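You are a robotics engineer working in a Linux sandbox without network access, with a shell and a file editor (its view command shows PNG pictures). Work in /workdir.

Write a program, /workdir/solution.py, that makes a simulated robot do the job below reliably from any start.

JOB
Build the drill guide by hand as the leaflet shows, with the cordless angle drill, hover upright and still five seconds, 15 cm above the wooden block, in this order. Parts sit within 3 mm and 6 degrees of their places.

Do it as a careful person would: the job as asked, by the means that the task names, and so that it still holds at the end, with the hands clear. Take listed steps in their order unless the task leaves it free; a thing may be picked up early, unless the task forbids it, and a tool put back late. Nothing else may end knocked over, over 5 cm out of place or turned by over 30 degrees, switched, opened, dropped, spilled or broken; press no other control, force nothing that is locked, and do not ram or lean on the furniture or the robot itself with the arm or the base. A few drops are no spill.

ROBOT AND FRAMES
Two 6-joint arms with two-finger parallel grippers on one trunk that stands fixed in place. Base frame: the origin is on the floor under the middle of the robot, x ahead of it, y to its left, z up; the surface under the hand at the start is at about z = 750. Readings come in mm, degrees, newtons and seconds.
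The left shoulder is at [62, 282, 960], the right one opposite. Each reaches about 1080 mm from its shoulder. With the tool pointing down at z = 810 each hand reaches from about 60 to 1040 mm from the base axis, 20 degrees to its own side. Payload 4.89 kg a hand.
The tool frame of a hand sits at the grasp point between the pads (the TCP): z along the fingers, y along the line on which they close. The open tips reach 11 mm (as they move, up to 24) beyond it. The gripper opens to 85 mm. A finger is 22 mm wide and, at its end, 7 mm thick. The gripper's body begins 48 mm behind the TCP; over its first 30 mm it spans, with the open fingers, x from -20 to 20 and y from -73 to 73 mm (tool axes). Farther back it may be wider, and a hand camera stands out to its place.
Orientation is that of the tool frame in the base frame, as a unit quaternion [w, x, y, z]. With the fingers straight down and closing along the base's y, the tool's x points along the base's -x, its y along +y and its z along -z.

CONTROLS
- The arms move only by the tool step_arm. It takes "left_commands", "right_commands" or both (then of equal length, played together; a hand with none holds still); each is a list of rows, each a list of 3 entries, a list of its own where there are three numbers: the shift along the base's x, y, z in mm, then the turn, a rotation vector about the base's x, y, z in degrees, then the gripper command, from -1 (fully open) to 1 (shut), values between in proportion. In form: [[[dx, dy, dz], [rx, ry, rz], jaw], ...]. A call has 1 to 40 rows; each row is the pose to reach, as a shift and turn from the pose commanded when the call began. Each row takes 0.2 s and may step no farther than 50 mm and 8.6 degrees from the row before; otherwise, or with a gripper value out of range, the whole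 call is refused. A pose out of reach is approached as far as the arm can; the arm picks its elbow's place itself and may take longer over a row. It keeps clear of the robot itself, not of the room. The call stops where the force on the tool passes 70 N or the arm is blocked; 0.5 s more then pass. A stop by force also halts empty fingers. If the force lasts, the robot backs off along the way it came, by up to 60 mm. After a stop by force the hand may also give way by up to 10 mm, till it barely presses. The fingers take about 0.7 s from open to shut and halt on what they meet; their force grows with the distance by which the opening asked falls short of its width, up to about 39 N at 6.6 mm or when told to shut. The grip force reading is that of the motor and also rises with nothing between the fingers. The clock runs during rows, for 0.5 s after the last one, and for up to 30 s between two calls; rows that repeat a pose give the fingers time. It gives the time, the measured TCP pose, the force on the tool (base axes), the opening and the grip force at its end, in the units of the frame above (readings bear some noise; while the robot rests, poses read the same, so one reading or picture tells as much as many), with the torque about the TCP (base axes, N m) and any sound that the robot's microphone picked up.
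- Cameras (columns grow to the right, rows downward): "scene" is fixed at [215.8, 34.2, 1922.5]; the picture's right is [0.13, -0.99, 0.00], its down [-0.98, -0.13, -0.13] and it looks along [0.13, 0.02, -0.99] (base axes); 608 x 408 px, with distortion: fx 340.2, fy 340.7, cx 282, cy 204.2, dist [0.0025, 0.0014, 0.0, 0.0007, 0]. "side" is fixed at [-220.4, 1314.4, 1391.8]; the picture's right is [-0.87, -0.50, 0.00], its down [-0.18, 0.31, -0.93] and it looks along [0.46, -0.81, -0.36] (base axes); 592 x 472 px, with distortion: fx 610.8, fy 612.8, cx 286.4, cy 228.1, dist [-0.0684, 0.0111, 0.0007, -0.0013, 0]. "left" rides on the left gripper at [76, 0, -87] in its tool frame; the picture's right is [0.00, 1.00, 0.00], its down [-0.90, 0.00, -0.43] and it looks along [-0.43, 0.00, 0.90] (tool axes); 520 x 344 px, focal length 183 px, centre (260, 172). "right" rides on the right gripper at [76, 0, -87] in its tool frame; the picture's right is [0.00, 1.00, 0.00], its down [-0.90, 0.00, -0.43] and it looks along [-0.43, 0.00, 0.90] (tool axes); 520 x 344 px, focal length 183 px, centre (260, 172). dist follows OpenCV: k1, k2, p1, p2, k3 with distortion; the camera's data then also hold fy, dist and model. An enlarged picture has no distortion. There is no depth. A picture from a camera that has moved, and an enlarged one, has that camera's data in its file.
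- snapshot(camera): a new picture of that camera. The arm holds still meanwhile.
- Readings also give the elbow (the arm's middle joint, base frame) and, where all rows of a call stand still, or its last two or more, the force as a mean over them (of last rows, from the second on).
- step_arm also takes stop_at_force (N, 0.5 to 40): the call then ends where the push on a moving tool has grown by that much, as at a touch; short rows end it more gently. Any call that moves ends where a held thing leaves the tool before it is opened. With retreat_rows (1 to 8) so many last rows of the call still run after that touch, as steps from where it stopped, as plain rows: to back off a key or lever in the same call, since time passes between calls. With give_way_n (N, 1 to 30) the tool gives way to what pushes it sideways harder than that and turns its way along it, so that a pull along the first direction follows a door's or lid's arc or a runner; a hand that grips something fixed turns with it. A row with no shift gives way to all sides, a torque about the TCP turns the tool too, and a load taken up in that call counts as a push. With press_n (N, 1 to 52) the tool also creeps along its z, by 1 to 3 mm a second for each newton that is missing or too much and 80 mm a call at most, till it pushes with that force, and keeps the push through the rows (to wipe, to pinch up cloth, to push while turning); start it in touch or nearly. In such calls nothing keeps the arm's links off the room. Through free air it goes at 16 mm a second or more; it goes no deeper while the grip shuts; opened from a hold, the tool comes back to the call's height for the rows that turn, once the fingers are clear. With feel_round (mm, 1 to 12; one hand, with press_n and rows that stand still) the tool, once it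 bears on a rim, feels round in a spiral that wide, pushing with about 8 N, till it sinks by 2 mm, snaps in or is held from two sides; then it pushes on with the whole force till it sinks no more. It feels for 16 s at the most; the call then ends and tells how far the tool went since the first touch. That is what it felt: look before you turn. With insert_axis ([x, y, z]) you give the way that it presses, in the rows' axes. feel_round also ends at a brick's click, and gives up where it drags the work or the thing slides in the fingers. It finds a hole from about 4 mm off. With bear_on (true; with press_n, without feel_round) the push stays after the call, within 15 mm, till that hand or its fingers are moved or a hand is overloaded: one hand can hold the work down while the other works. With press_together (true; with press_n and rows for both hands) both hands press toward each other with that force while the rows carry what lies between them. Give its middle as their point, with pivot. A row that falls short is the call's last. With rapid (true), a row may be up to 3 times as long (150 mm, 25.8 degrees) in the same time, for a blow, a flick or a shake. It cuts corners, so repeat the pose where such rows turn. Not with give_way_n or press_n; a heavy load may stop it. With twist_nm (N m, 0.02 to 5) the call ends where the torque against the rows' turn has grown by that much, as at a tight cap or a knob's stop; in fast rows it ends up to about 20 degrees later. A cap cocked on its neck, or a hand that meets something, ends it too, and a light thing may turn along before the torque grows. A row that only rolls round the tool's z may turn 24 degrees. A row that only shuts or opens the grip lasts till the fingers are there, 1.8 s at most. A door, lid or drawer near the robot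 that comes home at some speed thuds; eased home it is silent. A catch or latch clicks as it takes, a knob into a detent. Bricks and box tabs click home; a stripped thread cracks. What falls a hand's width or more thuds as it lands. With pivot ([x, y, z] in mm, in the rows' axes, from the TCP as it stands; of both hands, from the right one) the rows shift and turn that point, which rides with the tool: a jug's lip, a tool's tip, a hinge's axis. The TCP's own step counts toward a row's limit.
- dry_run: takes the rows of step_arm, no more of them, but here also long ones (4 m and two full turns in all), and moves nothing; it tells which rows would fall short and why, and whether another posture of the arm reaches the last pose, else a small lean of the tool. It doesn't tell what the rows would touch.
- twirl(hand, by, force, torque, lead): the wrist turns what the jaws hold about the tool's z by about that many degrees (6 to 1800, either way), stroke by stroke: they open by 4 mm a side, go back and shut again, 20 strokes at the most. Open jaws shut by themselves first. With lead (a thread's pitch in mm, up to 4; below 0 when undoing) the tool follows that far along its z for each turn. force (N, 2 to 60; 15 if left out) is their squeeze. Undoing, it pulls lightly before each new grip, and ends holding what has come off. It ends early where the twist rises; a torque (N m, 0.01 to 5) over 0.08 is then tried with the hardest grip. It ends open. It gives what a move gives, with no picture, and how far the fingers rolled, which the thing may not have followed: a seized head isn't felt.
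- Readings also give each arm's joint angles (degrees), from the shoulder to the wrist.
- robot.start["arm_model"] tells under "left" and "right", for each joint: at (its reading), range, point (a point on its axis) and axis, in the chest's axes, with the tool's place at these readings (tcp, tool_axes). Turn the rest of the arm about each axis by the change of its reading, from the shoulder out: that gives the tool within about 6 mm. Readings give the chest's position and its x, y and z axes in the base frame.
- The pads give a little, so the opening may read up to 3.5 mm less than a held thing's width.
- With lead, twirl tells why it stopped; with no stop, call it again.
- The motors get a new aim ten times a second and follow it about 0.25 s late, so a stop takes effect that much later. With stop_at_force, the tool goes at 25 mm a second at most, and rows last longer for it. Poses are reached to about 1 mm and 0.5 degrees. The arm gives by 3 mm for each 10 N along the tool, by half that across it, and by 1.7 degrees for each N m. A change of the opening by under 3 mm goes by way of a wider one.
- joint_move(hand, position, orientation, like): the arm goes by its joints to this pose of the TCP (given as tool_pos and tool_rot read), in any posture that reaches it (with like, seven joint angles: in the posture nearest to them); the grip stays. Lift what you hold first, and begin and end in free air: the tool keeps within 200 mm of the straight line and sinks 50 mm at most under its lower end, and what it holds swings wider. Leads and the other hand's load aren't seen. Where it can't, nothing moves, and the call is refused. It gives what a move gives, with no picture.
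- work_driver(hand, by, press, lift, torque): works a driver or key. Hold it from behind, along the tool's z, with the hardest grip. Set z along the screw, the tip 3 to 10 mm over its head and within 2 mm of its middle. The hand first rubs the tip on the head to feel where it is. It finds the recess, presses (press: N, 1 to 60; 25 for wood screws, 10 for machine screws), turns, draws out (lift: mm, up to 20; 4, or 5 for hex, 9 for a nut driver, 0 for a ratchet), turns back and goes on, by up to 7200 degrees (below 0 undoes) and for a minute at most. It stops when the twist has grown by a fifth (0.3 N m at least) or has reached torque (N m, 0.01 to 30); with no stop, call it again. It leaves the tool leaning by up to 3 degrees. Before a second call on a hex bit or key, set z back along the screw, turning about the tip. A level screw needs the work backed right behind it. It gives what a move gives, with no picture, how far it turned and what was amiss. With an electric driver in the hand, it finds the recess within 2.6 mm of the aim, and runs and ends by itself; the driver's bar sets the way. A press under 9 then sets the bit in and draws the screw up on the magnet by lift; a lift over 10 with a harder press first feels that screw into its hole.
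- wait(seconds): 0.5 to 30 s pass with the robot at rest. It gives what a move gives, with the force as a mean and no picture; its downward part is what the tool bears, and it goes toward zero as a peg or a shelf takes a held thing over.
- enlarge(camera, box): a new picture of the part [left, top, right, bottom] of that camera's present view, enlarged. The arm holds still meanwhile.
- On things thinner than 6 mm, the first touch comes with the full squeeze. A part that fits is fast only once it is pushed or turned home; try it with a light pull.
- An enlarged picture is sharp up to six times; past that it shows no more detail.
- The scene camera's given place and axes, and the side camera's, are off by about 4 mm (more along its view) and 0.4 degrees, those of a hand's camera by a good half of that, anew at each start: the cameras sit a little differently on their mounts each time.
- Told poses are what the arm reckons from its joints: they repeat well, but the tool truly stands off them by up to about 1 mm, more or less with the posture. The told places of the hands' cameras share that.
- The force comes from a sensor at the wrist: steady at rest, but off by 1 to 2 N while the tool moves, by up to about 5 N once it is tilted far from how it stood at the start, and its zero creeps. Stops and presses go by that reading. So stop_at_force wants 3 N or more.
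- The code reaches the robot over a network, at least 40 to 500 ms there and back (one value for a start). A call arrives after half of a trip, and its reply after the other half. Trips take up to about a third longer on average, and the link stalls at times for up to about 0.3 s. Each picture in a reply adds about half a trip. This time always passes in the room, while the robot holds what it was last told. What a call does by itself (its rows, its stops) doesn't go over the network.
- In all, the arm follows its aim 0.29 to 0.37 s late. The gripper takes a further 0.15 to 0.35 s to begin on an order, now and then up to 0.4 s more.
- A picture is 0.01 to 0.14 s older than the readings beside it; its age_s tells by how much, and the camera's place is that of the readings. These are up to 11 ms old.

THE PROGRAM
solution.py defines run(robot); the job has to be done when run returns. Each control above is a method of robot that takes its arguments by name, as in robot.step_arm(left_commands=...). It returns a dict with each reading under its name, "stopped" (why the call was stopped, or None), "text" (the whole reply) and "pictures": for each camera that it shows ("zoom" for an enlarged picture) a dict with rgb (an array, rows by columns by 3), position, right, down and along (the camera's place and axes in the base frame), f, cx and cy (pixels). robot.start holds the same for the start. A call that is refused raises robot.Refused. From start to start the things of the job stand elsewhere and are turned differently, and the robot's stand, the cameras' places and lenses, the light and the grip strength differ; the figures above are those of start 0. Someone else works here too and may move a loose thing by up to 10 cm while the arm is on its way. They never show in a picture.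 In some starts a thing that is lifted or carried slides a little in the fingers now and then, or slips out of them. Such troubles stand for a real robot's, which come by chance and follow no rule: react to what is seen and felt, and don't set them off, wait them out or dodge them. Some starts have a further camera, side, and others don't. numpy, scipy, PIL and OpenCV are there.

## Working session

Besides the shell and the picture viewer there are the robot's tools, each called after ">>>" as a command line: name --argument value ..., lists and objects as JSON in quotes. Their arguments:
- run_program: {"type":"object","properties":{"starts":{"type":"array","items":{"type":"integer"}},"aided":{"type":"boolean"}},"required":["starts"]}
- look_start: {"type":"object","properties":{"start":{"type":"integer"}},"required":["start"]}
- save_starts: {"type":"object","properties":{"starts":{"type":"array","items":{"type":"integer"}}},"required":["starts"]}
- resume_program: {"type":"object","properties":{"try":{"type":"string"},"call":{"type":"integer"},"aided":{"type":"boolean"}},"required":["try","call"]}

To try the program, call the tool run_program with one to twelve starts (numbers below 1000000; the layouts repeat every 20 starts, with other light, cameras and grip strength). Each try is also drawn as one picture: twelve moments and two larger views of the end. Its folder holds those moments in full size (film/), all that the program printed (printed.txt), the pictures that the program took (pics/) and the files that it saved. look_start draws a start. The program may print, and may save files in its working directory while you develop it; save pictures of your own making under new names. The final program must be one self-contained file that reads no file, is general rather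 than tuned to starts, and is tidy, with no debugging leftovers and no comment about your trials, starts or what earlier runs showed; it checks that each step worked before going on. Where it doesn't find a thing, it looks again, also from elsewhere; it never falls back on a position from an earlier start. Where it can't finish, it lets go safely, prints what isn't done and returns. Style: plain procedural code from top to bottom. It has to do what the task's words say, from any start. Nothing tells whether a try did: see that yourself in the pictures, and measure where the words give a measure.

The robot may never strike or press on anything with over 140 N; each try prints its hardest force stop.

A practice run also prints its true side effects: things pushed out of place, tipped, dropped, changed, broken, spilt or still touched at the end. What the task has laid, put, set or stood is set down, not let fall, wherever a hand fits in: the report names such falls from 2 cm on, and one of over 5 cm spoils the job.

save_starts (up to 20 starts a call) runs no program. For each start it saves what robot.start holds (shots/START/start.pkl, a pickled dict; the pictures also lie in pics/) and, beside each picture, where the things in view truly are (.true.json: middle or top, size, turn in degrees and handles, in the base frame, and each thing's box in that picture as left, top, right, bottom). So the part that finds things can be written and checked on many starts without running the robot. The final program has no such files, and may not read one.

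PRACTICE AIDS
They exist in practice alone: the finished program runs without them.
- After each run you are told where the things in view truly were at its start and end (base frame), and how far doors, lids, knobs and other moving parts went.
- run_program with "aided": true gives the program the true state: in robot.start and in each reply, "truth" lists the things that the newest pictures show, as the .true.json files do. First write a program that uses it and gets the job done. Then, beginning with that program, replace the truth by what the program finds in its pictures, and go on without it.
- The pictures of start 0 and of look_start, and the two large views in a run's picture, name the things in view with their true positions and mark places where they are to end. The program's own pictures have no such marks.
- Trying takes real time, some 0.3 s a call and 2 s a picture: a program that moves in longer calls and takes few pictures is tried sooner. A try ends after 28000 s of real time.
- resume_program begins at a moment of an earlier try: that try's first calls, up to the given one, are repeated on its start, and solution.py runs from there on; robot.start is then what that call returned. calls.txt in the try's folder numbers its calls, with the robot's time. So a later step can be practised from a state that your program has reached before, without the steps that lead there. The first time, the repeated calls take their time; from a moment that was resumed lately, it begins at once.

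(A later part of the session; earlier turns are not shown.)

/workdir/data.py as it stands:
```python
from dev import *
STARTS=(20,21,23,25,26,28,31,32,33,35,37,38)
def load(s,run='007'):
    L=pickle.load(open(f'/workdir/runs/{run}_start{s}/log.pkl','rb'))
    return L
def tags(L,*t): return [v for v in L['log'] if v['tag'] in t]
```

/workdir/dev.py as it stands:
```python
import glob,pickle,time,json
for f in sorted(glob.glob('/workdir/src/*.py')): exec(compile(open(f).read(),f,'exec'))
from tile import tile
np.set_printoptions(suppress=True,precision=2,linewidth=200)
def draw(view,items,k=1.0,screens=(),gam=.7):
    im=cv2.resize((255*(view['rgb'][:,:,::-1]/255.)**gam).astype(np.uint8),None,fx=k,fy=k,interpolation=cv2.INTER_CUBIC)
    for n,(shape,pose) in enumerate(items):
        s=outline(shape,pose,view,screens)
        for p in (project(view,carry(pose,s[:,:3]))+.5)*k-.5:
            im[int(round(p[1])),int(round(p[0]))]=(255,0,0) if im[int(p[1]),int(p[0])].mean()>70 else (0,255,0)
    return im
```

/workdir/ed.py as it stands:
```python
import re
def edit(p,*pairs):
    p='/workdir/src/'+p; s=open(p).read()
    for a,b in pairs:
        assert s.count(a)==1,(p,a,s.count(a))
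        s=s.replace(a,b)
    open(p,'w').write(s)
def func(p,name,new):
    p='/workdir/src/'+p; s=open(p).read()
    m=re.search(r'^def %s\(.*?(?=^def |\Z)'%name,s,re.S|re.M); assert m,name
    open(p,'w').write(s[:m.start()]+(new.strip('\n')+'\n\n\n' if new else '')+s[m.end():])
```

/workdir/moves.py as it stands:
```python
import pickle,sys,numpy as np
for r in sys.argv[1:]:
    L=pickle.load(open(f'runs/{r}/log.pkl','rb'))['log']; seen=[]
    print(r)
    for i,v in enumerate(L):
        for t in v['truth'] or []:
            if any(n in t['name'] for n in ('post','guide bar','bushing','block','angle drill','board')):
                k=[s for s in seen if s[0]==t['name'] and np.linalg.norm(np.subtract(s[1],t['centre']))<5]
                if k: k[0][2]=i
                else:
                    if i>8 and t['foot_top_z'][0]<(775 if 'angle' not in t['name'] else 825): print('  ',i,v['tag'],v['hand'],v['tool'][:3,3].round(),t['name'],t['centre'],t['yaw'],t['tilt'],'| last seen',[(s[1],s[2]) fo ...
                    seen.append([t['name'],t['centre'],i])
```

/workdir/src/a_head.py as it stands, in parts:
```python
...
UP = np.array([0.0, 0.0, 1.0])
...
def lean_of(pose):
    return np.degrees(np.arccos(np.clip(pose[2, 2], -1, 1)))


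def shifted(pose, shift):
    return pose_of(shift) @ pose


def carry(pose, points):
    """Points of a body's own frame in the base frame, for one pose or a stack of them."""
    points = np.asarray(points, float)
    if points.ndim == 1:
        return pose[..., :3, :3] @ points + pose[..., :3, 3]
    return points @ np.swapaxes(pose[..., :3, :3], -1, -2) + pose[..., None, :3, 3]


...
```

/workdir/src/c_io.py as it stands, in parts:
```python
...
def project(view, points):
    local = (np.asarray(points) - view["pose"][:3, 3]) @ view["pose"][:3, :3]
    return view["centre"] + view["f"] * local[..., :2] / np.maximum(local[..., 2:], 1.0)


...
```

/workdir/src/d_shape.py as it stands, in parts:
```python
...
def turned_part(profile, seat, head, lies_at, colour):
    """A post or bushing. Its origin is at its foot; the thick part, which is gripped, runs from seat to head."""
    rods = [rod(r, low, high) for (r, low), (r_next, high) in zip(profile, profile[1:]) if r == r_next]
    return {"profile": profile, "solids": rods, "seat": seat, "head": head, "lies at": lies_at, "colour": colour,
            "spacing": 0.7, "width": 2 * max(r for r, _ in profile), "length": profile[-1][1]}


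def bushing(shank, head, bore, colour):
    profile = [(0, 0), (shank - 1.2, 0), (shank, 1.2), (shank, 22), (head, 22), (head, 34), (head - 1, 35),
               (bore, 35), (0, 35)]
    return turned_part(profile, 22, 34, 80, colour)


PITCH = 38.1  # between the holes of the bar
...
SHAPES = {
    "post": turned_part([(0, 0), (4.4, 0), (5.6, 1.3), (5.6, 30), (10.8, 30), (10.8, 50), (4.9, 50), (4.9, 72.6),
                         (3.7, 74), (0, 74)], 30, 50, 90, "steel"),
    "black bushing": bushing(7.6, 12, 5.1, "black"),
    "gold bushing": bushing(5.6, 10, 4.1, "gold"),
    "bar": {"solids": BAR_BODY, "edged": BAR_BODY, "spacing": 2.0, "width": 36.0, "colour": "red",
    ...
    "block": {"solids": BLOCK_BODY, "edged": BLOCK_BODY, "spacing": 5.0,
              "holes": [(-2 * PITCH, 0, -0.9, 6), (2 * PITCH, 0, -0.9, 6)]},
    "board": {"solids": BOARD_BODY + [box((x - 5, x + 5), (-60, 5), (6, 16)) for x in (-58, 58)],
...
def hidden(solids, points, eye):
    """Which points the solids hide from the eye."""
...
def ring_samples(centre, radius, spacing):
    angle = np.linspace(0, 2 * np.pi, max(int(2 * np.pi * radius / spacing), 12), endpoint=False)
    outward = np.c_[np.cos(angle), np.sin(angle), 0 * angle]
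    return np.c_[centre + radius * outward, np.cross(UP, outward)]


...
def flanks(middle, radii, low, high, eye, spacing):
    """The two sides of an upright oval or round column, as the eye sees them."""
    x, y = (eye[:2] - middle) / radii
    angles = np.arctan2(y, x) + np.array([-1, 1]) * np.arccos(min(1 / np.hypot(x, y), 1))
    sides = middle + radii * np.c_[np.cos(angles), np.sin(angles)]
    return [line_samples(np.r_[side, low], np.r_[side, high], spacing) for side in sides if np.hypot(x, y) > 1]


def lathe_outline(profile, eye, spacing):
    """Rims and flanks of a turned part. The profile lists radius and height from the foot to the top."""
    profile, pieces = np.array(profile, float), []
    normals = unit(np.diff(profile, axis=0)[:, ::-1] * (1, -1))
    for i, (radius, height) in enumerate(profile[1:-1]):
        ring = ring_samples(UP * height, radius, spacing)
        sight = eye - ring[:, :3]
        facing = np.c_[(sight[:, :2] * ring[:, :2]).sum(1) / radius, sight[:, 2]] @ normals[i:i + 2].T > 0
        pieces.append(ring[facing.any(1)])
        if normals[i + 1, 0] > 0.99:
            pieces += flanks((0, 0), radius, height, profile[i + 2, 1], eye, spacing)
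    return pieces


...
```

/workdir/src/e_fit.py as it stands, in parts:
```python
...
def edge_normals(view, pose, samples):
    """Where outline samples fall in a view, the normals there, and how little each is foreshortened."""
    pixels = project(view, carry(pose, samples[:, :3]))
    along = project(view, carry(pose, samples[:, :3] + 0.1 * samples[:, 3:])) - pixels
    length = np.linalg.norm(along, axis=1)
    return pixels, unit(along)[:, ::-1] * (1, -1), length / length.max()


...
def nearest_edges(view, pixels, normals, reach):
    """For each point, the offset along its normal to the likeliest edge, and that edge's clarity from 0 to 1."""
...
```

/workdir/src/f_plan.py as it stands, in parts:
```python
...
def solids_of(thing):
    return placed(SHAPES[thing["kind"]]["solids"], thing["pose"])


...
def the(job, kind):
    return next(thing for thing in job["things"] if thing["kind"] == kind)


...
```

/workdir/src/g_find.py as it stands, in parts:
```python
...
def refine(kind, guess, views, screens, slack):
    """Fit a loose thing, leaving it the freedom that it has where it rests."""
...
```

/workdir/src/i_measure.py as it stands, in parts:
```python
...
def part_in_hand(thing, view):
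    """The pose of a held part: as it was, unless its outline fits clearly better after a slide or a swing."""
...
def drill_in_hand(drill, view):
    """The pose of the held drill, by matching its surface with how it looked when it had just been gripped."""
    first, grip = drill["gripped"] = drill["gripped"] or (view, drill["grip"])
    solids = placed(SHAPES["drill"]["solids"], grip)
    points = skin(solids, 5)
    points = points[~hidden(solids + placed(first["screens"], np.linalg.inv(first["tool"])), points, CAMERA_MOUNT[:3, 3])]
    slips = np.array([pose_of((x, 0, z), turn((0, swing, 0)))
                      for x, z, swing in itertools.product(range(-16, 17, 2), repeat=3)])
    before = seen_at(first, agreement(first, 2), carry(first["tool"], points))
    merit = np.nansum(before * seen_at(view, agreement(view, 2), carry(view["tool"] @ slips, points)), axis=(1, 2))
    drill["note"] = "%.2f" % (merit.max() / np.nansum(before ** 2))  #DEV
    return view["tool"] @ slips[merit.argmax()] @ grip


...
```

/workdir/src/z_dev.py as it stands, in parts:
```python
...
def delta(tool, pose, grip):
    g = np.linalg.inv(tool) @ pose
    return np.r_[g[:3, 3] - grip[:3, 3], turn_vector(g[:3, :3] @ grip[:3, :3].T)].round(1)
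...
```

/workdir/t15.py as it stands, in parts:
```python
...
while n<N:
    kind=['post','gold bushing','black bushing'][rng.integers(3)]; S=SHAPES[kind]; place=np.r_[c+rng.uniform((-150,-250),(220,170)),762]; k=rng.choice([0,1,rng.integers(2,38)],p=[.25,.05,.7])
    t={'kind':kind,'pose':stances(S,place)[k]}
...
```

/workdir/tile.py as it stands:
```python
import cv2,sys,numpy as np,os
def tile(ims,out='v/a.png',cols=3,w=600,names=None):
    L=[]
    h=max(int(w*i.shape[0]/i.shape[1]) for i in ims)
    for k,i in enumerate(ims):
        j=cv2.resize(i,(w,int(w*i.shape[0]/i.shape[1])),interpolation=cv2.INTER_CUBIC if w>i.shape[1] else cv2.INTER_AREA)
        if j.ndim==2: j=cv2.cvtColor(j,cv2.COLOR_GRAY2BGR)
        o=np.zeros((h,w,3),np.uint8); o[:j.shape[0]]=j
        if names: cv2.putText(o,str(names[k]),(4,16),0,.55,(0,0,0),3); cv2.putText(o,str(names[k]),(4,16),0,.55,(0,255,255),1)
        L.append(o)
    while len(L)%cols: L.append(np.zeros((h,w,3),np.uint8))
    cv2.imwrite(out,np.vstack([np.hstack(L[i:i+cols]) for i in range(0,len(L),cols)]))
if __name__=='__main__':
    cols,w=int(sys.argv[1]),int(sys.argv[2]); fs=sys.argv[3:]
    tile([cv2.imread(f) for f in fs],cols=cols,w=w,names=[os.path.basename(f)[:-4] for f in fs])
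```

View /workdir/v/a.png

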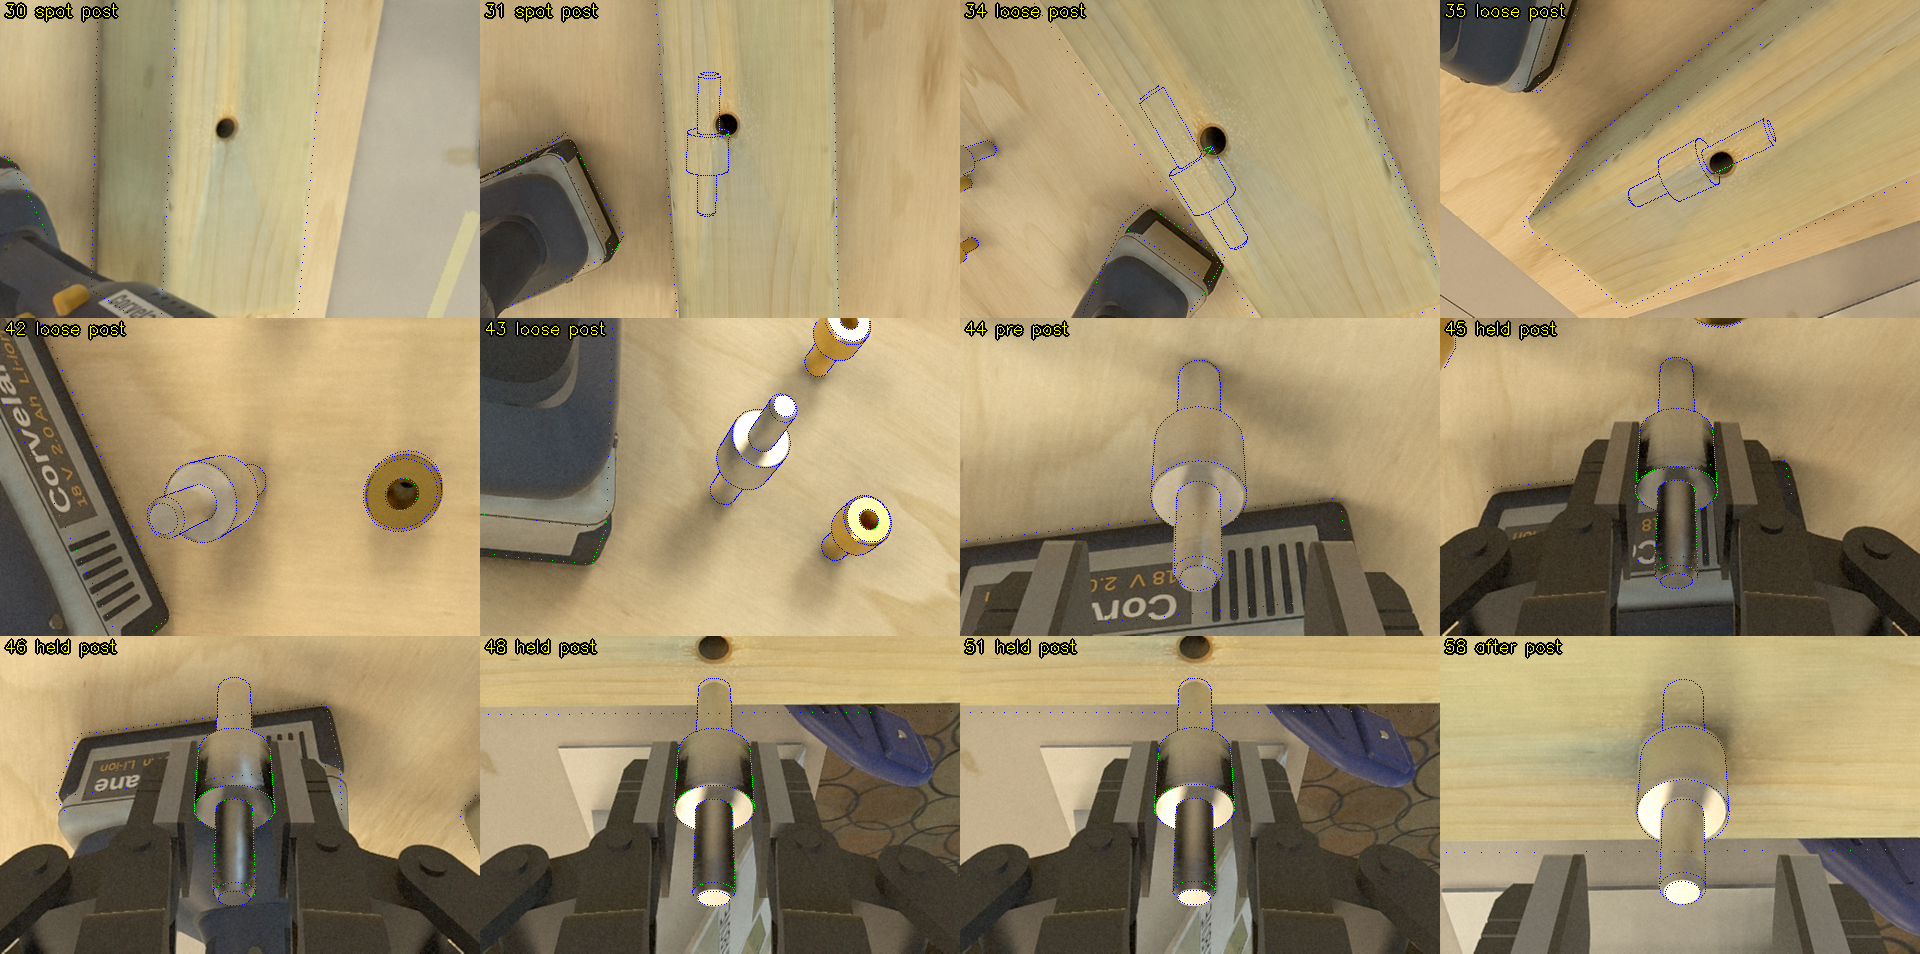

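```bash
cd /workdir && cat > t19.py <<'EOF'
import re,glob,sys,numpy as np
np.set_printoptions(suppress=True,precision=2,linewidth=200)
R={}
for f in sorted(sum([glob.glob(f'runs/{r}_*/log.txt') for r in sys.argv[1:]],[])):
    cur=None
    for l in open(f):
        m=re.search(r' take (\w+).* (left|right) z.*in part \[(.*?)\]',l)
        if m: cur={'kind':m[1],'held':[],'f':f[5:-8],'z':np.array(m[3].split(),float)}; R.setdefault(m[1],[]).append(cur)
        m=re.search(r' held \[(.*?)\] (.*)',l)
        if m and cur: cur['held'].append(np.array(m[1].split(),float)); cur['free']=cur.get('free','')+('F' if 'FREE' in l else '.')
for k,v in R.items():
    v=[c for c in v if len(c['held'])>2]
    a=np.array([c['held'][0] for c in v]); b=np.array([np.sum(c['held'][1:],0) for c in v])
    print(k,len(v),'first',np.median(a,0),a.std(0),'\n   later',np.median(b,0),b.std(0))
    if k!='drill':
      for c in v:
        if 'F' in c['free'] or np.abs(np.sum(c['held'],0)[:3]).max()>1: print('     ',c['f'],c['z'],c['free'],*[h for h in c['held'] if np.abs(h).max()>.5])
EOF
python3 t19.py 010 011
cat > t20.py <<'EOF'
from dev import *
ims=[]
for r,i in (('011_start57',37),('011_start58',37),('011_start43',37)):
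    L=pickle.load(open(f'runs/{r}/log.pkl','rb'))['log']; v=L[i]
    im=draw(v,[(SHAPES['post'],v['tool']@v['held']['grip'])],3.0); ims.append(im[:,500:1060])
cv2.imwrite('v/a.png',np.hstack(ims))
EOF
python3 t20.py
```

```text
post 35 first [ 0.5  0.  -0.1 -0.1  0.8  0. ] [0.47 0.24 0.46 0.26 0.64 0.1 ] 
   later [0. 0. 0. 0. 0. 0.] [0.61 0.13 0.69 0.15 0.72 0.07]
      010_start11 [ 0.43 -0.25 -0.87] F.F [ 2.   0.1 -2.  -0.6  2.7  0.4] [-2.7 -0.2  3.7  0.3 -3.2 -0.2]
      010_start4 [ 0.07  0.25 -0.97] ... [ 0.8  0.3 -0.4  0.1  1.3 -0. ]
      010_start42 [ 0.5   0.   -0.87] F........ [ 1.8  0.2 -2.  -0.6  2.9  0.4]
      010_start58 [ 0.  0. -1.] ..F [0.7 0.1 0.  0.1 0.6 0. ] [ 0.2 -0.  -1.3  0.1 -0.9 -0. ]
      010_start58 [ 0.22 -0.13 -0.97] ..... [ 0.9  0.  -0.4 -0.1  1.4  0. ]
      011_start13 [ 0.  0. -1.] F.. [ 0.7 -0.1 -0.7 -0.7  0.4 -0. ]
      011_start57 [ 0.25  0.07 -0.97] F........ [ 1.4  0.3 -0.8  0.2  2.2 -0.1]
      011_start58 [ 0.  0. -1.] ..... [ 0.7 -0.2 -0.  -0.1  0.8  0. ]
      011_start58 [ 0.22 -0.13 -0.97] F.. [ 1.7 -0.  -0.7 -0.2  2.2  0.1]
bar 16 first [0.   0.05 0.   0.   0.1  0.1 ] [0.28 0.41 0.31 0.04 0.15 0.27] 
   later [ 0.    0.   -0.1   0.    0.25  0.  ] [0.19 0.06 1.31 0.05 0.22 0.15]
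      010_start11 [ 0.  0. -1.] ..F [ 0.   0.1  3.7 -0.   0.2 -0.1]
      010_start6 [ 0.   -0.14 -0.99] ... [ 0.   1.1  0.2 -0.1  0.2  0.2]
      011_start54 [-0.  0. -1.] ..F [ 0.5 -0.   4.   0.   0.1 -0. ]
      011_start57 [ 0.  0. -1.] F.. [-0.  -0.  -1.2  0.   0.2  0.1]
black 16 first [-0.2  0.  -0.2  0.   0.   0. ] [0.15 0.25 0.08 0.07 0.19 0.  ] 
   later [ 0.15  0.   -0.2   0.    0.1   0.  ] [0.09 0.   0.07 0.06 0.08 0.  ]
gold 31 first [-0.3 -0.2 -0.2  0.   0.1  0. ] [0.55 0.32 0.52 0.1  0.44 0.04] 
   later [ 0.1  0.  -0.1  0.   0.2  0. ] [0.64 0.1  0.63 0.08 0.4  0.03]
      011_start58 [ 0.    0.26 -0.97] FF. [-3.1 -0.6  2.7 -0.1 -2.2  0. ] [ 3.6  0.3 -3.5 -0.3  2.2  0.1]
drill 17 first [0. 0. 0. 0. 0. 0.] [0. 0. 0. 0. 0. 0.] 
   later [2.2 0.  0.2 0.  2.  0. ] [1.64 0.   1.35 0.   1.61 0.  ]
```

View /workdir/v/a.png

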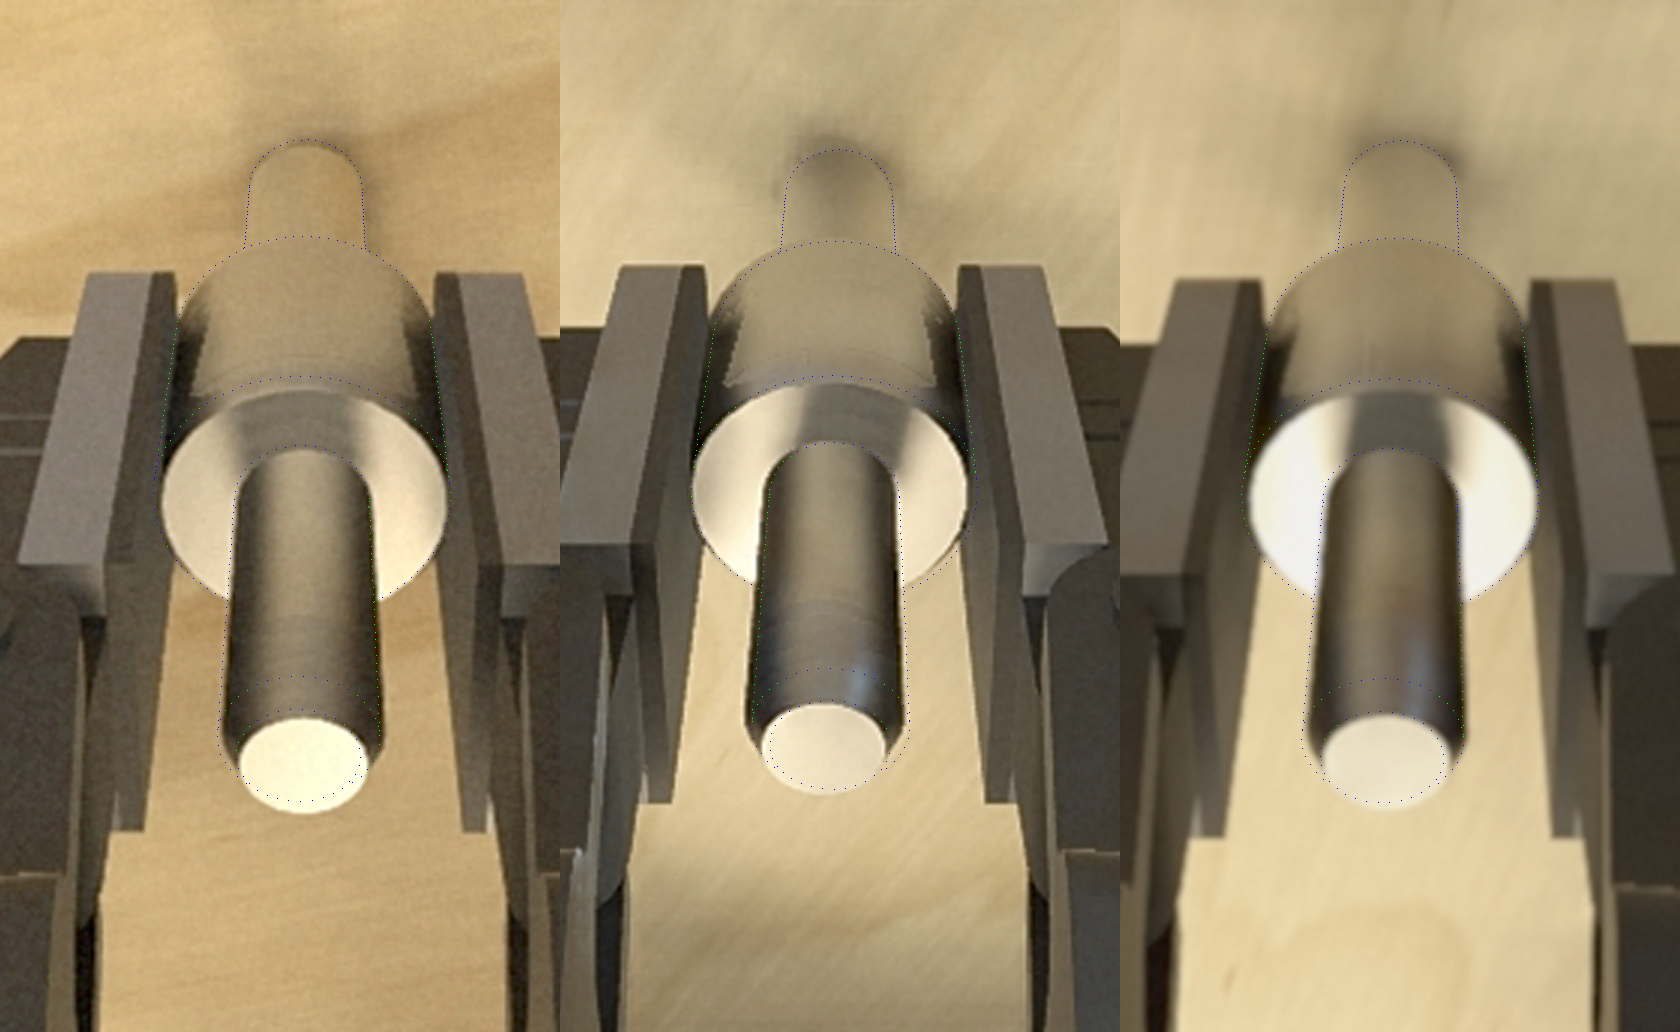

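```bash
cd /workdir && cat > t21.py <<'EOF'
from dev import *
import sys
sets={}
for f in sorted(glob.glob('runs/01[01]_*/log.pkl')):
    L=pickle.load(open(f,'rb'))['log']
    for i,v in enumerate(L):
        if (v['tag'] or '').startswith('pre ') and i+1<len(L) and (L[i+1]['tag'] or '').startswith('held') and L[i-1]['tag'].startswith('loose'):
            h=L[i+1]['held']
            if 'profile' in SHAPES[h['kind']] and lean_of(h['pose'])<5:
                p=h['pose'].copy(); p[2,3]=v['sheet']
                sets.setdefault(h['kind'],[]).append((p,[{k:u[k] for k in ('rgb','f','centre','pose','screens','tool')} for u in L[i-2:i+2]],f[5:-8],h))
pickle.dump(sets,open('v/sets.pkl','wb')); print({k:len(v) for k,v in sets.items()})
EOF
python3 t21.py
cat > t22.py <<'EOF'
from dev import *
import sys
sets=pickle.load(open('v/sets.pkl','rb'))
kind=sys.argv[1]
# features: (name, kind, r, z0, z1)
F={'post':[['ring',5.6,1.3,'near'],['flank',5.6,2,29],['ring',10.8,30,'near'],['flank',10.8,31,49],['ring',10.4,50,'all'],['ring',4.9,50,'near'],['flank',4.9,51,71],['ring',3.7,74.3,'all']],
'gold bushing':[['ring',5.6,1.2,'near'],['flank',5.6,2,21],['ring',10,22,'near'],['flank',10,23,33],['ring',9,35,'all'],['ring',4.1,35,'all']],
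'black bushing':[['ring',7.6,1.2,'near'],['flank',7.6,2,21],['ring',12,22,'near'],['flank',12,23,33],['ring',11,35,'all'],['ring',5.1,35,'all']]}[kind]
S=sets[kind]; P=[s[0] for s in S]; core=[(p,h-.6,r) for p,h,r in SHAPES[kind]['solids']]
def feats(f,eye,dr=0,dz=0):
    if f[0]=='ring': return ring_samples(UP*(f[2]+dz),f[1]+dr,.5*(f[1]+dr)/f[1])
    return np.concatenate(flanks((0,0),f[1]+dr,f[2],f[3],eye,.5))
off=np.zeros((len(S),4,2))
for it,win in enumerate((.9,.8,.6,.5,.4,.4)):
    n=2*len(F); H=np.eye(n)*1e-2; g=np.zeros(n); loc=[]; seen=np.zeros((len(F),2))
    for k,(pose,views,*_) in enumerate(S):
        pose=P[k]; m=n+3+8; Hk=np.zeros((m,m)); gk=np.zeros(m)
        for j,v in enumerate(views):
            eye=carry(np.linalg.inv(pose),v['pose'][:3,3]); sc=v['f']/np.linalg.norm(eye-25*UP)
            for a,f in enumerate(F):
                s=feats(f,eye); ok=~hidden(core,s[:,:3],eye)&~hidden(v['screens'],carry(pose,s[:,:3]),v['pose'][:3,3])
                if f[3]=='near': ok&=((eye[:2]-s[:,:2])*s[:,:2]).sum(1)>0
                if ok.sum()<3: continue
                px,nr,w=edge_normals(v,pose,s[ok]); o,c=nearest_edges(v,px+sc*off[k,j],nr,max(win*sc,1.5))
                J=np.zeros((ok.sum(),m)); d=lambda pts:((project(v,pts)-px)*nr).sum(1)/.01/sc
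                J[:,2*a]=d(carry(pose,feats(f,eye,dr=.01)[ok,:3])); J[:,2*a+1]=d(carry(pose,feats(f,eye,dz=.01)[ok,:3]))
                for e in range(3): J[:,n+e]=d(carry(pose,s[ok,:3])+.01*np.eye(3)[e])
                J[:,n+3+2*j:n+5+2*j]=nr; t=w*c/(1+(o/(.7*max(win*sc,1.5)))**2)**2*3
                Hk+=J.T@(t[:,None]*J); gk+=J.T@(t*o/sc); seen[a]+=((w*c).sum(),w.sum())
        pr=np.r_[np.zeros(n),1e-2,1e-2,1/.15**2,np.full(8,1/.25**2)]; Hk+=np.diag(pr); gk-=pr*np.r_[np.zeros(n+2),pose[2,3]-S[k][0][2,3],off[k].ravel()]
        A=np.linalg.inv(Hk[n:,n:]); H+=Hk[:n,:n]-Hk[:n,n:]@A@Hk[n:,:n]; g+=gk[:n]-Hk[:n,n:]@A@gk[n:]; loc.append((A,Hk[n:,:n],gk[n:]))
    x=np.linalg.solve(H,g)
    for a,f in enumerate(F):
        f[1]+=x[2*a]
        if f[0]=='ring': f[2]+=x[2*a+1]
    for k,(A,B,gk) in enumerate(loc):
        y=A@(gk-B@x); P[k]=shifted(P[k],y[:3]); off[k]+=y[3:].reshape(4,2)
for f,s in zip(F,seen): print(f[0],round(f[1],2),round(f[2],2),f[3],'seen %.2f'%(s[0]/s[1]))
print('view offsets',off.mean(0).ravel(),off.std(0).ravel(),'pose',np.std([p[:3,3]-s[0][:3,3] for p,s in zip(P,S)],0))
EOF
for k in post 'gold bushing' 'black bushing'; do python3 t22.py "$k"; done
```

```text
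{'post': 33, 'black bushing': 18, 'gold bushing': 30}
ring 5.58 2.27 near seen 0.41
flank 5.61 2 29 seen 0.26
ring 10.97 30.25 near seen 0.58
flank 11.03 31 49 seen 0.86
ring 10.17 50.46 all seen 0.80
ring 5.03 50.48 near seen 0.53
flank 5.05 51 71 seen 0.84
ring 3.67 74.57 all seen 0.84
view offsets [-0.02 -0.11 -0.01 -0.02 -0.04  0.04 -0.1   0.13] [0.18 0.17 0.2  0.27 0.25 0.12 0.22 0.13] pose [0.14 0.12 0.08]
ring 5.8 2.09 near seen 0.62
flank 5.84 2 21 seen 0.32
ring 9.91 22.12 near seen 0.70
flank 9.89 23 33 seen 0.82
ring 8.97 35.52 all seen 0.88
ring 4.18 35.47 all seen 0.90
view offsets [ 0.03 -0.06 -0.04 -0.03  0.03 -0.03 -0.11  0.06] [0.17 0.16 0.18 0.18 0.16 0.11 0.17 0.15] pose [0.12 0.14 0.08]
ring 7.98 2.16 near seen 0.43
flank 8.01 2 21 seen 0.21
ring 11.98 22.11 near seen 0.72
flank 11.92 23 33 seen 0.86
ring 11.15 35.84 all seen 0.83
ring 5.17 35.44 all seen 0.89
view offsets [ 0.01 -0.08  0.02 -0.07 -0.11  0.07  0.    0.09] [0.16 0.09 0.13 0.15 0.23 0.14 0.19 0.09] pose [0.07 0.13 0.06]
```

```bash
cd /workdir && python3 - <<'EOF'
from ed import *
edit('d_shape.py',
('''    profile = [(0, 0), (shank - 1.2, 0), (shank, 1.2), (shank, 22), (head, 22), (head, 34), (head - 1, 35),
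               (bore, 35), (0, 35)]''','''    profile = [(0, 0), (shank - 1.4, 0), (shank, 1.8), (shank, 22), (head, 22), (head, 34.1), (head - 0.95, 35.1),
               (bore, 35.1), (0, 35.1)]'''),
('''    "post": turned_part([(0, 0), (4.4, 0), (5.6, 1.3), (5.6, 30), (10.8, 30), (10.8, 50), (4.9, 50), (4.9, 72.6),
                         (3.7, 74), (0, 74)], 30, 50, 90, "steel"),''','''    "post": turned_part([(0, 0), (4.2, 0), (5.6, 1.9), (5.6, 30), (11, 30), (11, 49.2), (10.2, 50), (5, 50), (5, 72.2),
                         (3.7, 74.1), (0, 74.1)], 30, 50, 90, "steel"),'''),
('bushing(7.6, 12, 5.1','bushing(8, 12, 5.15'),('bushing(5.6, 10, 4.1','bushing(5.85, 10, 4.15'),
('[(-2 * PITCH, 0, -0.9, 6), (2 * PITCH, 0, -0.9, 6)]','[(-2 * PITCH, 0, -1.3, 6), (2 * PITCH, 0, -1.3, 6)]'),
('''        pieces.append(ring[facing.any(1)])
''','''        creased = np.abs(normals[i:i + 2, 1]).max() > 0.99
        pieces.append(ring[facing.any(1) & (creased | ~facing.all(1))])
'''))
EOF
cat > t23.py <<'EOF'
# replay loose + held fits of turned parts
from dev import *
import sys
R={}
for f in sorted(sum([glob.glob(f'runs/{r}*/log.pkl') for r in sys.argv[1:]],[])):
    L=pickle.load(open(f,'rb'))['log']; DZ=.4 if f[5:8]<'012' else 0
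    for i,v in enumerate(L):
        if (v['tag'] or '').startswith('pre ') and i+1<len(L) and (L[i+1]['tag'] or '').startswith('held') and L[i-1]['tag'].startswith('loose'):
            h=dict(L[i+1]['held']); k=h['kind']
            if 'profile' not in SHAPES[k]: continue
            p=h['pose'].copy()
            if lean_of(p)<5: p[2,3]=v['sheet']+DZ
            scr=[s for t in v['things'] if not np.allclose(t['pose'],h['pose']) for s in solids_of(t)]
            p2,sc=refine(k,p,L[i-2:i],scr,.4)
            h['grip']=h['grip']@np.linalg.inv(h['pose'])@p2; D=[]; N=[]
            for u in L[i+1:]:
                if u['tag'].startswith('seat'): continue
                if not u['tag'].startswith('held'): break
                q=part_in_hand(h,u); D.append(delta(u['tool'],q,h['grip'])); N.append(h['note']); h['grip']=np.linalg.inv(u['tool'])@q
            R.setdefault(k,[]).append((f[5:-8],i,sc,p2[2,3]-p[2,3],D,N))
for k,v in R.items():
    a=np.array([c[4][0] for c in v]); b=np.array([np.sum(c[4][1:],0) for c in v]); sc=np.array([c[2] for c in v])
    print(k,len(v),'score',sc.min().round(2),np.median(sc).round(2),'dz',np.median([c[3] for c in v]).round(2),'\n   first',np.median(a,0),a.std(0),'\n   later',np.median(b,0),b.std(0))
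    for c in v:
        if any('F' in n for n in c[5]) or np.abs(np.sum(c[4],0)[:3]).max()>.7: print('     ',c[0],c[1],*[(h.tolist(),n) for h,n in zip(c[4],c[5]) if np.abs(h).max()>.4])
EOF
time python3 t23.py 010 011
```

```text
post 35 score 0.56 0.66 dz -0.09 
   first [-0.1  0.  -0.1 -0.1  0.2  0. ] [0.15 0.25 0.09 0.31 0.11 0.1 ] 
   later [0. 0. 0. 0. 0. 0.] [0.21 0.11 0.41 0.12 0.29 0.04]
      010_start11 44 ([-0.1, 0.0, -0.3, -0.6, 0.2, 0.4], '0.69 0.68 ') ([-1.0, -0.2, 2.5, 0.3, -1.7, -0.2], '0.41 0.71 FREE')
      010_start42 36 ([-0.5, 0.2, -0.4, -0.6, 0.2, 0.4], '0.70 0.71 ')Traceback (most recent call last):
  File "/workdir/t23.py", line 22, in <module>
    a=np.array([c[4][0] for c in v]); b=np.array([np.sum(c[4][1:],0) for c in v]); sc=np.array([c[2] for c in v])
                                        ~~~~~~~~^^^^^^^^^^^^^^^^^^^^^^^^^^^^^^^^^
ValueError: setting an array element with a sequence. The requested array has an inhomogeneous shape after 1 dimensions. The detected shape was (18,) + inhomogeneous part.

real	0m56.693s
user	0m56.275s
sys	0m0.304s
```

```bash
cd /workdir && sed -i 's/np.sum(c\[4\]\[1:\],0)/np.sum(c[4],0)-c[4][0]/' t23.py && python3 t23.py 008 009 010 011; cat t8.py | head -40
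```

```text
post 47 score 0.56 0.66 dz -0.03 
   first [-0.1  0.  -0.1  0.   0.2  0. ] [0.16 0.25 0.12 0.29 0.19 0.09] 
   later [0. 0. 0. 0. 0. 0.] [0.2  0.1  0.7  0.11 0.27 0.04]
      008_start11 43 ([0.0, -0.2, -0.5, 0.1, 0.7, -0.0], '0.66 0.70 ')
      008_start13 43 ([-0.3, 0.1, 2.5, -0.2, -0.2, 0.0], '0.51 0.74 FREE')
      008_start5 44 ([-0.1, 0.1, -0.3, -0.0, 0.8, 0.0], '0.66 0.66 ') ([-0.3, 0.0, 3.0, -0.0, -0.0, -0.0], '0.36 0.72 FREE') ([0.5, -0.0, 0.4, 0.0, -0.2, -0.0], '0.67 0.73 ')
      010_start11 44 ([-0.1, 0.0, -0.3, -0.6, 0.2, 0.4], '0.69 0.68 ') ([-1.0, -0.2, 2.5, 0.3, -1.7, -0.2], '0.41 0.71 FREE')
      010_start42 36 ([-0.5, 0.2, -0.4, -0.6, 0.2, 0.4], '0.70 0.71 ')
black bushing 23 score 0.65 0.72 dz 0.04 
   first [-0.2  0.  -0.1  0.   0.   0. ] [0.22 0.3  0.12 0.11 0.13 0.02] 
   later [0. 0. 0. 0. 0. 0.] [0.08 0.1  0.06 0.18 0.12 0.  ]
      008_start13 59 ([-0.8, 0.5, -0.4, 0.1, 0.0, -0.1], '0.70 0.70 ')
gold bushing 36 score 0.66 0.73 dz -0.11 
   first [-0.2 -0.2 -0.1  0.   0.2  0. ] [0.47 0.29 0.48 0.15 0.37 0.04] 
   later [0.1 0.  0.  0.  0.2 0. ] [0.55 0.06 0.53 0.13 0.34 0.03]
      011_start58 92 ([-2.6, -0.6, 2.7, -0.0, -1.8, 0.0], '0.48 0.55 FREE') ([3.3, 0.1, -3.2, -0.1, 2.0, 0.0], '0.63 0.71 FREE')
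from data import *
import dev,sys
for s in [int(a) for a in sys.argv[1:]] or STARTS:
    L=load(s); V=tags(L,'wide'); T=from_truth(L['first_truth']); t0=time.time()
    job={'sheet':762.,'things':[],'held':None,'now':{},'log':[]}
    dev.overview=lambda job:V
    def lk(job,h,pts):
        c=[v for v in tags(L,'tile') if v['hand']==h]
        return min(c,key=lambda v:(np.abs(project(v,pts.mean(0))-size_of(v)/2)-size_of(v)/2).max())
    dev.look=lk
    survey(job)
    print(s,'%.0fs'%(time.time()-t0),[l.split(']')[1].split()[0]+'/'+l.split()[-1] for l in job['now']['lines'] if 'spot' in l],[l.split()[-1] for l in job['now']['lines'][:4]])
    out=[]
    for th in job['things']:
        kind,p=th['kind'],th['pose']
        c=carry(p,UP*SHAPES[kind].get('length',0)/2)
        tt=[t for t in T if t['kind']==kind]
        ref=lambda t: np.array(t['t']['centre']) if 'length' in SHAPES[kind] else t['pose'][:3,3]
        if tt:
            t=min(tt,key=lambda t:np.linalg.norm(ref(t)-c))
            out.append('%s %.0f/%.0f'%(kind[:5],np.linalg.norm(c-ref(t)),lean_of(p)-t['t']['tilt']))
    print('    ',', '.join(out))
```

```bash
cd /workdir && awk '$2>214 && $2<246' runs/011_start57/calls.txt; cat > solution.py <<'EOF'
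import numpy as np
def run(robot):
    def go(d,n=1,**o):
        r=robot.step_arm(left_commands=[[(np.array(d)*(i+1)/n).tolist(),[0,0,0],1] for i in range(n)],**o)
        print(d,o,round(r['time'],1),r['left_tool_pos'],r['left_tool_rot'],r['left_force'],r['stopped'],[k for k in r if 'left' not in k and 'right' not in k]); return r
    print(robot.start['left_tool_pos'],robot.start['left_tool_rot'])
    r=go([0,0,0],3,press_n=10,feel_round=4,insert_axis=[0,0,-1]); print(r['text'][:600])
    for d in ([2.5,0,0],[0,-2.5,0]):
        z=robot.start['left_tool_pos'][2]-r['left_tool_pos'][2]
        go([0,0,z+5],8); go(d); go([0,0,-9],4,stop_at_force=7)
        r=go([0,0,0],3,press_n=10,feel_round=4,insert_axis=[0,0,-1])
EOF
```

```text
96 215.7 s step_arm
97 215.7 s enlarge
98 217.6 s step_arm
99 219.2 s step_arm
100 221.4 s step_arm
101 221.5 s enlarge
102 224.4 s step_arm
103 224.4 s enlarge
104 226.8 s step_arm
105 226.8 s enlarge
106 228.7 s step_arm
107 230.4 s step_arm
108 232.7 s step_arm
109 232.7 s enlarge
110 235.6 s step_arm
111 235.7 s enlarge
112 238.0 s step_arm
113 238.0 s enlarge
114 239.9 s step_arm
115 241.7 s step_arm
116 243.9 s step_arm
117 243.9 s enlarge
```

>>> resume_program --try "011_start57" --call 115

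```text
start 57: the program ran to its end; ended at 269 s after 9 calls; force stops 0; side effects: guide post1 is still touched; picture: runs/012_start57/film.png
truly, at the start (base frame, mm): guide post middle [534.0, 4.0, 799.0], turned 124.0 degrees; guide post middle [638.0, 48.0, 799.0], turned 15.0 degrees; guide bar middle [331.0, 42.0, 785.0], turned -77.0 degrees; gold drill bushing middle [586.0, 45.0, 779.0], turned -42.0 degrees; black drill bushing middle [484.0, -101.0, 779.0], turned -114.0 degrees; gold drill bushing middle [626.0, -27.0, 779.0], turned 147.0 degrees; cordless angle drill middle [728.0, 62.0, 956.0], turned -65.0 degrees; wooden block middle [556.0, 258.0, 806.0], turned 90.0 degrees; gold drill bit middle [755.0, 5.0, 1074.0], turned -36.0 degrees; drill chuck middle [737.0, 44.0, 1074.0], turned to 0.0 degrees (shut 0.0, open 360.0); bar clamp middle [424.0, 355.0, 681.0], turned 152.0 degrees; drill direction switch middle [725.0, 70.0, 974.0], slid to -0.0 (shut -5.0, open 5.0); drill trigger middle [730.0, 58.0, 941.0], slid to -0.0 (shut 0.0, open 7.0)
truly, at the end (base frame, mm): guide post middle [651.0, 269.0, 858.0], turned 139.0 degrees; guide post middle [498.0, 270.0, 858.0], turned 90.0 degrees; guide bar middle [330.0, 42.0, 784.0], turned -77.0 degrees; gold drill bushing middle [586.0, 45.0, 779.0], turned -42.0 degrees; black drill bushing middle [484.0, -101.0, 779.0], turned -114.0 degrees; gold drill bushing middle [626.0, -27.0, 779.0], turned 147.0 degrees; cordless angle drill middle [728.0, 62.0, 956.0], turned -65.0 degrees; wooden block middle [557.0, 257.0, 806.0], turned 90.0 degrees; bar clamp middle [424.0, 355.0, 681.0], turned 152.0 degrees; sliding clamp jaw middle [397.0, 369.0, 676.0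], slid to 41.7 (shut 0.0, open 135.0); plywood sheet middle [582.0, 41.0, 756.0], turned 90.0 degrees; guide parts board middle [385.0, -10.0, 781.0], turned -90.0 degrees; drill direction switch middle [725.0, 70.0, 974.0], slid to -0.0 (shut -5.0, open 5.0); drill trigger middle [730.0, 58.0, 941.0], slid to -0.0 (shut 0.0, open 7.0); clamp pump lever middle [344.0, 398.0, 636.0], turned to -0.0 degrees (shut 0.0, open 19.0); two amp-hour battery pack middle [729.0, 60.0, 798.0], turned -65.0 degrees
truly, parts that move: drill chuck turns from 0 (shut) to 360 (open) degrees: 0 at the start, 0 to 0 on the way, -0 at the end; drill direction switch slides from -5 (shut) to 5 (open) mm: -0 at the start, -0 to -0 on the way, -0 at the end; drill trigger slides from 0 (shut) to 7 (open) mm: -0 at the start, -0 to -0 on the way, -0 at the end; sliding clamp jaw slides from 0 (shut) to 135 (open) mm: 41.7 at the start, 41.7 to 41.7 on the way, 41.7 at the end; clamp pump lever turns from 0 (shut) to 19 (open) degrees: -0 at the start, -0 to -0 on the way, -0 at the end
ft_torque: [0.12, 0.05, 0.0]
left_grip_width: 22.0
left_gripper_force: 42.3
left_joint angles: [11.2, 10.9, 0.0, 120.8, 128.8, 105.7, 100.7]
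left_elbow: [137.0, 398.0, 1376.9]
right_tool_pos: [420.5, -499.8, 1241.2]
right_tool_rot: [0.0, -0.001, 0.982, 0.188]
right_force: [0.6, -0.7, -0.2]
right_mean force: [0.67, -0.55, -0.15]
right_torque: [0.14, 0.06, 0.02]
right_grip_width: 85.1
right_gripper_force: 0.1
right_joint angles: [-44.8, 
[0, 0, 35.10000000000002] {} 249.8 [498.6, 263.8, 913.6] [0.099, -0.695, 0.706, 0.098] [-0.5, -0.9, -0.6] None ['stopped', 'text', 'time', 'chest position', 'chest axes', 'pictures']
[2.5, 0, 0] {} 250.7 [501.7, 263.6, 914.1] [0.1, -0.695, 0.705, 0.097] [-1.2, -0.8, 0.1] None ['stopped', 'text', 'time', 'chest position', 'chest axes', 'pictures']
[0, 0, -9] {'stop_at_force': 7} 252.3 [501.9, 263.5, 909.0] [0.1, -0.695, 0.705, 0.097] [-0.1, -1.2, 0.2] stopped in row 4 (left hand): the force on the tool changed by as much as was asked; the commanded pose now lies on the row's line, as far along as the tool got ['stopped', 'text', 'time', 'chest position', 'chest axes', 'pictures']
[0, 0, 0] {'press_n': 10, 'feel_round': 4, 'insert_axis': [0, 0, -1]} 258.2 [499.3, 263.2, 878.9] [0.102, -0.696, 0.704, 0.1] [-0.2, -0.6, 2.3] stopped in row 3 (left hand): it sank and bears again, or is held from two sides; the commanded pose is now the measured one ['stopped', 'text', 'time', 'chest position', 'chest axes', 'pictures']
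[0, 0, 35.200000000000045] {} 260.4 [499.1, 263.8, 913.7] [0.102, -0.696, 0.704, 0.1] [0.2, -0.9, -0.8] None ['stopped', 'text', 'time', 'chest position', 'chest axes', 'pictures']
[0, -2.5, 0] {} 261.2 [499.2, 261.0, 914.6] [0.102, -0.696, 0.704, 0.1] [0.1, -1.0, -0.8] None ['stopped', 'text', 'time', 'chest position', 'chest axes', 'pictures']
[0, 0, -9] {'stop_at_force': 7} 262.8 [499.8, 260.9, 908.9] [0.103, -0.695, 0.704, 0.099] [0.1, -1.3, 1.4] stopped in row 4 (left hand): the force on the tool changed by as much as was asked; the commanded pose now lies on the row's line, as far along as the tool got ['stopped', 'text', 'time', 'chest position', 'chest axes', 'pictures']
[0, 0, 0] {'press_n': 10, 'feel_round': 4, 'insert_axis': [0, 0, -1]} 268.9 [499.1, 263.3, 879.0] [0.106, -0.696, 0.703, 0.103] [-1.2, -0.3, 1.1] stopped in row 3 (left hand): it sank and bears again, or is held from two sides; the commanded pose is now the measured one ['stopped', 'text', 'time', 'chest position', 'chest axes', 'pictures']
```

```bash
cd /workdir && python3 moves.py 011_start54 011_start58 | cut -c1-200; cat > hov.py <<'EOF'
from dev import *
import sys
for f in sorted(sum([glob.glob(f'runs/{r}*/log.pkl') for r in sys.argv[1:]],[])):
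    L=pickle.load(open(f,'rb'))['log']; out=[]
    for i,v in enumerate(L[:-1]):
        if v['tag']=='held drill':
            t=[t for t in v['truth'] or [] if t['name']=='cordless angle drill']; g=the(L[i+1],'drill')['grip']; p=v['tool']@g
            if t: out.append('%d z%d t%d/%.0f e%s'%(i,t[0]['foot_top_z'][0],t[0]['tilt'],lean_of(p),(carry(p,(-2.5,0,194))-t[0]['centre']).round().astype(int).tolist()))
    print(f[5:-8],' | '.join(out).replace(', ',','))
EOF
python3 hov.py 010 011
```

```text
011_start54
   76 wide left [ 279.  170. 1292.] black drill bushing [444.0, 60.0, 779.0] -117.0 0 | last seen [([419.0, -76.0, 779.0], 74)]
011_start58
   64 wide left [ 342.  310. 1291.] black drill bushing [469.0, -130.0, 779.0] 32.0 0 | last seen [([442.0, -182.0, 779.0], 63)]
010_start11 102 z818 t0/0 e[1,-2,0] | 103 z863 t0/2 e[6,1,-2] | 104 z1057 t2/0 e[7,1,-2] | 106 z863 t2/0 e[7,1,-2]
010_start13 
010_start4 78 z818 t0/0 e[1,1,0] | 79 z862 t0/2 e[7,3,-3] | 80 z863 t3/2 e[2,-1,0] | 95 z818 t0/0 e[0,0,-1] | 96 z863 t0/0 e[1,0,0] | 97 z1057 t0/0 e[1,0,0] | 99 z863 t0/0 e[1,1,-1]
010_start42 109 z818 t0/0 e[0,0,0] | 110 z863 t0/2 e[6,2,-2] | 111 z1058 t2/0 e[5,2,-2] | 113 z863 t2/0 e[5,2,-2]
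010_start58 
010_start6 106 z818 t0/0 e[-1,-2,-1] | 107 z863 t0/0 e[0,-2,-1] | 108 z1057 t0/2 e[5,1,-3] | 110 z864 t2/0 e[5,1,-2]
011_start13 88 z818 t0/0 e[1,1,0] | 89 z863 t0/2 e[7,3,-2] | 90 z1057 t2/2 e[11,9,-3] | 92 z864 t5/2 e[7,3,-1]
011_start43 88 z818 t0/0 e[1,-1,0] | 89 z863 t1/0 e[1,-1,1] | 90 z1056 t0/2 e[6,2,-2] | 92 z863 t2/0 e[6,2,-2]
011_start47 88 z818 t0/0 e[0,0,-1] | 89 z863 t0/1 e[0,0,0] | 90 z1058 t0/2 e[6,3,-3] | 92 z864 t2/0 e[6,2,-2]
011_start48 88 z818 t0/0 e[-1,-1,0] | 89 z862 t0/2 e[4,2,-2] | 90 z1058 t2/0 e[5,1,-1] | 92 z864 t2/0 e[5,2,-1]
011_start49 88 z818 t0/0 e[2,0,0] | 89 z862 t0/2 e[7,2,-2] | 90 z1058 t2/0 e[7,2,-2] | 92 z863 t2/0 e[7,2,-2]
011_start52 88 z818 t0/0 e[2,-1,-2] | 89 z862 t0/2 e[5,1,-2] | 90 z1057 t2/0 e[8,1,-3] | 92 z864 t2/0 e[7,3,-3]
011_start54 116 z818 t0/0 e[1,2,-1] | 117 z862 t0/0 e[1,1,0] | 118 z1057 t0/2 e[6,2,-2] | 120 z855 t2/4 e[-3,1,-1]
011_start55 86 z818 t0/0 e[-1,0,-1] | 87 z863 t0/0 e[0,0,-1] | 88 z863 t0/0 e[0,-1,0]
011_start56 88 z818 t0/0 e[2,0,-1] | 89 z863 t0/0 e[2,0,-1] | 90 z1057 t0/0 e[2,0,0] | 92 z863 t0/0 e[2,0,-1]
011_start57 97 z818 t0/0 e[2,1,0] | 98 z862 t0/2 e[5,2,-1] | 99 z1057 t2/0 e[7,3,-2] | 101 z864 t2/0 e[8,3,-2]
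011_start58 104 z818 t0/0 e[1,-1,0] | 105 z863 t0/2 e[6,1,-2] | 106 z1056 t2/0 e[7,2,-2] | 108 z864 t2/0 e[7,1,-2]
011_start59 101 z818 t0/0 e[1,1,0] | 102 z862 t0/2 e[7,3,-2] | 103 z1057 t2/0 e[7,3,-1] | 105 z863 t3/4 e[16,8,-5]
```

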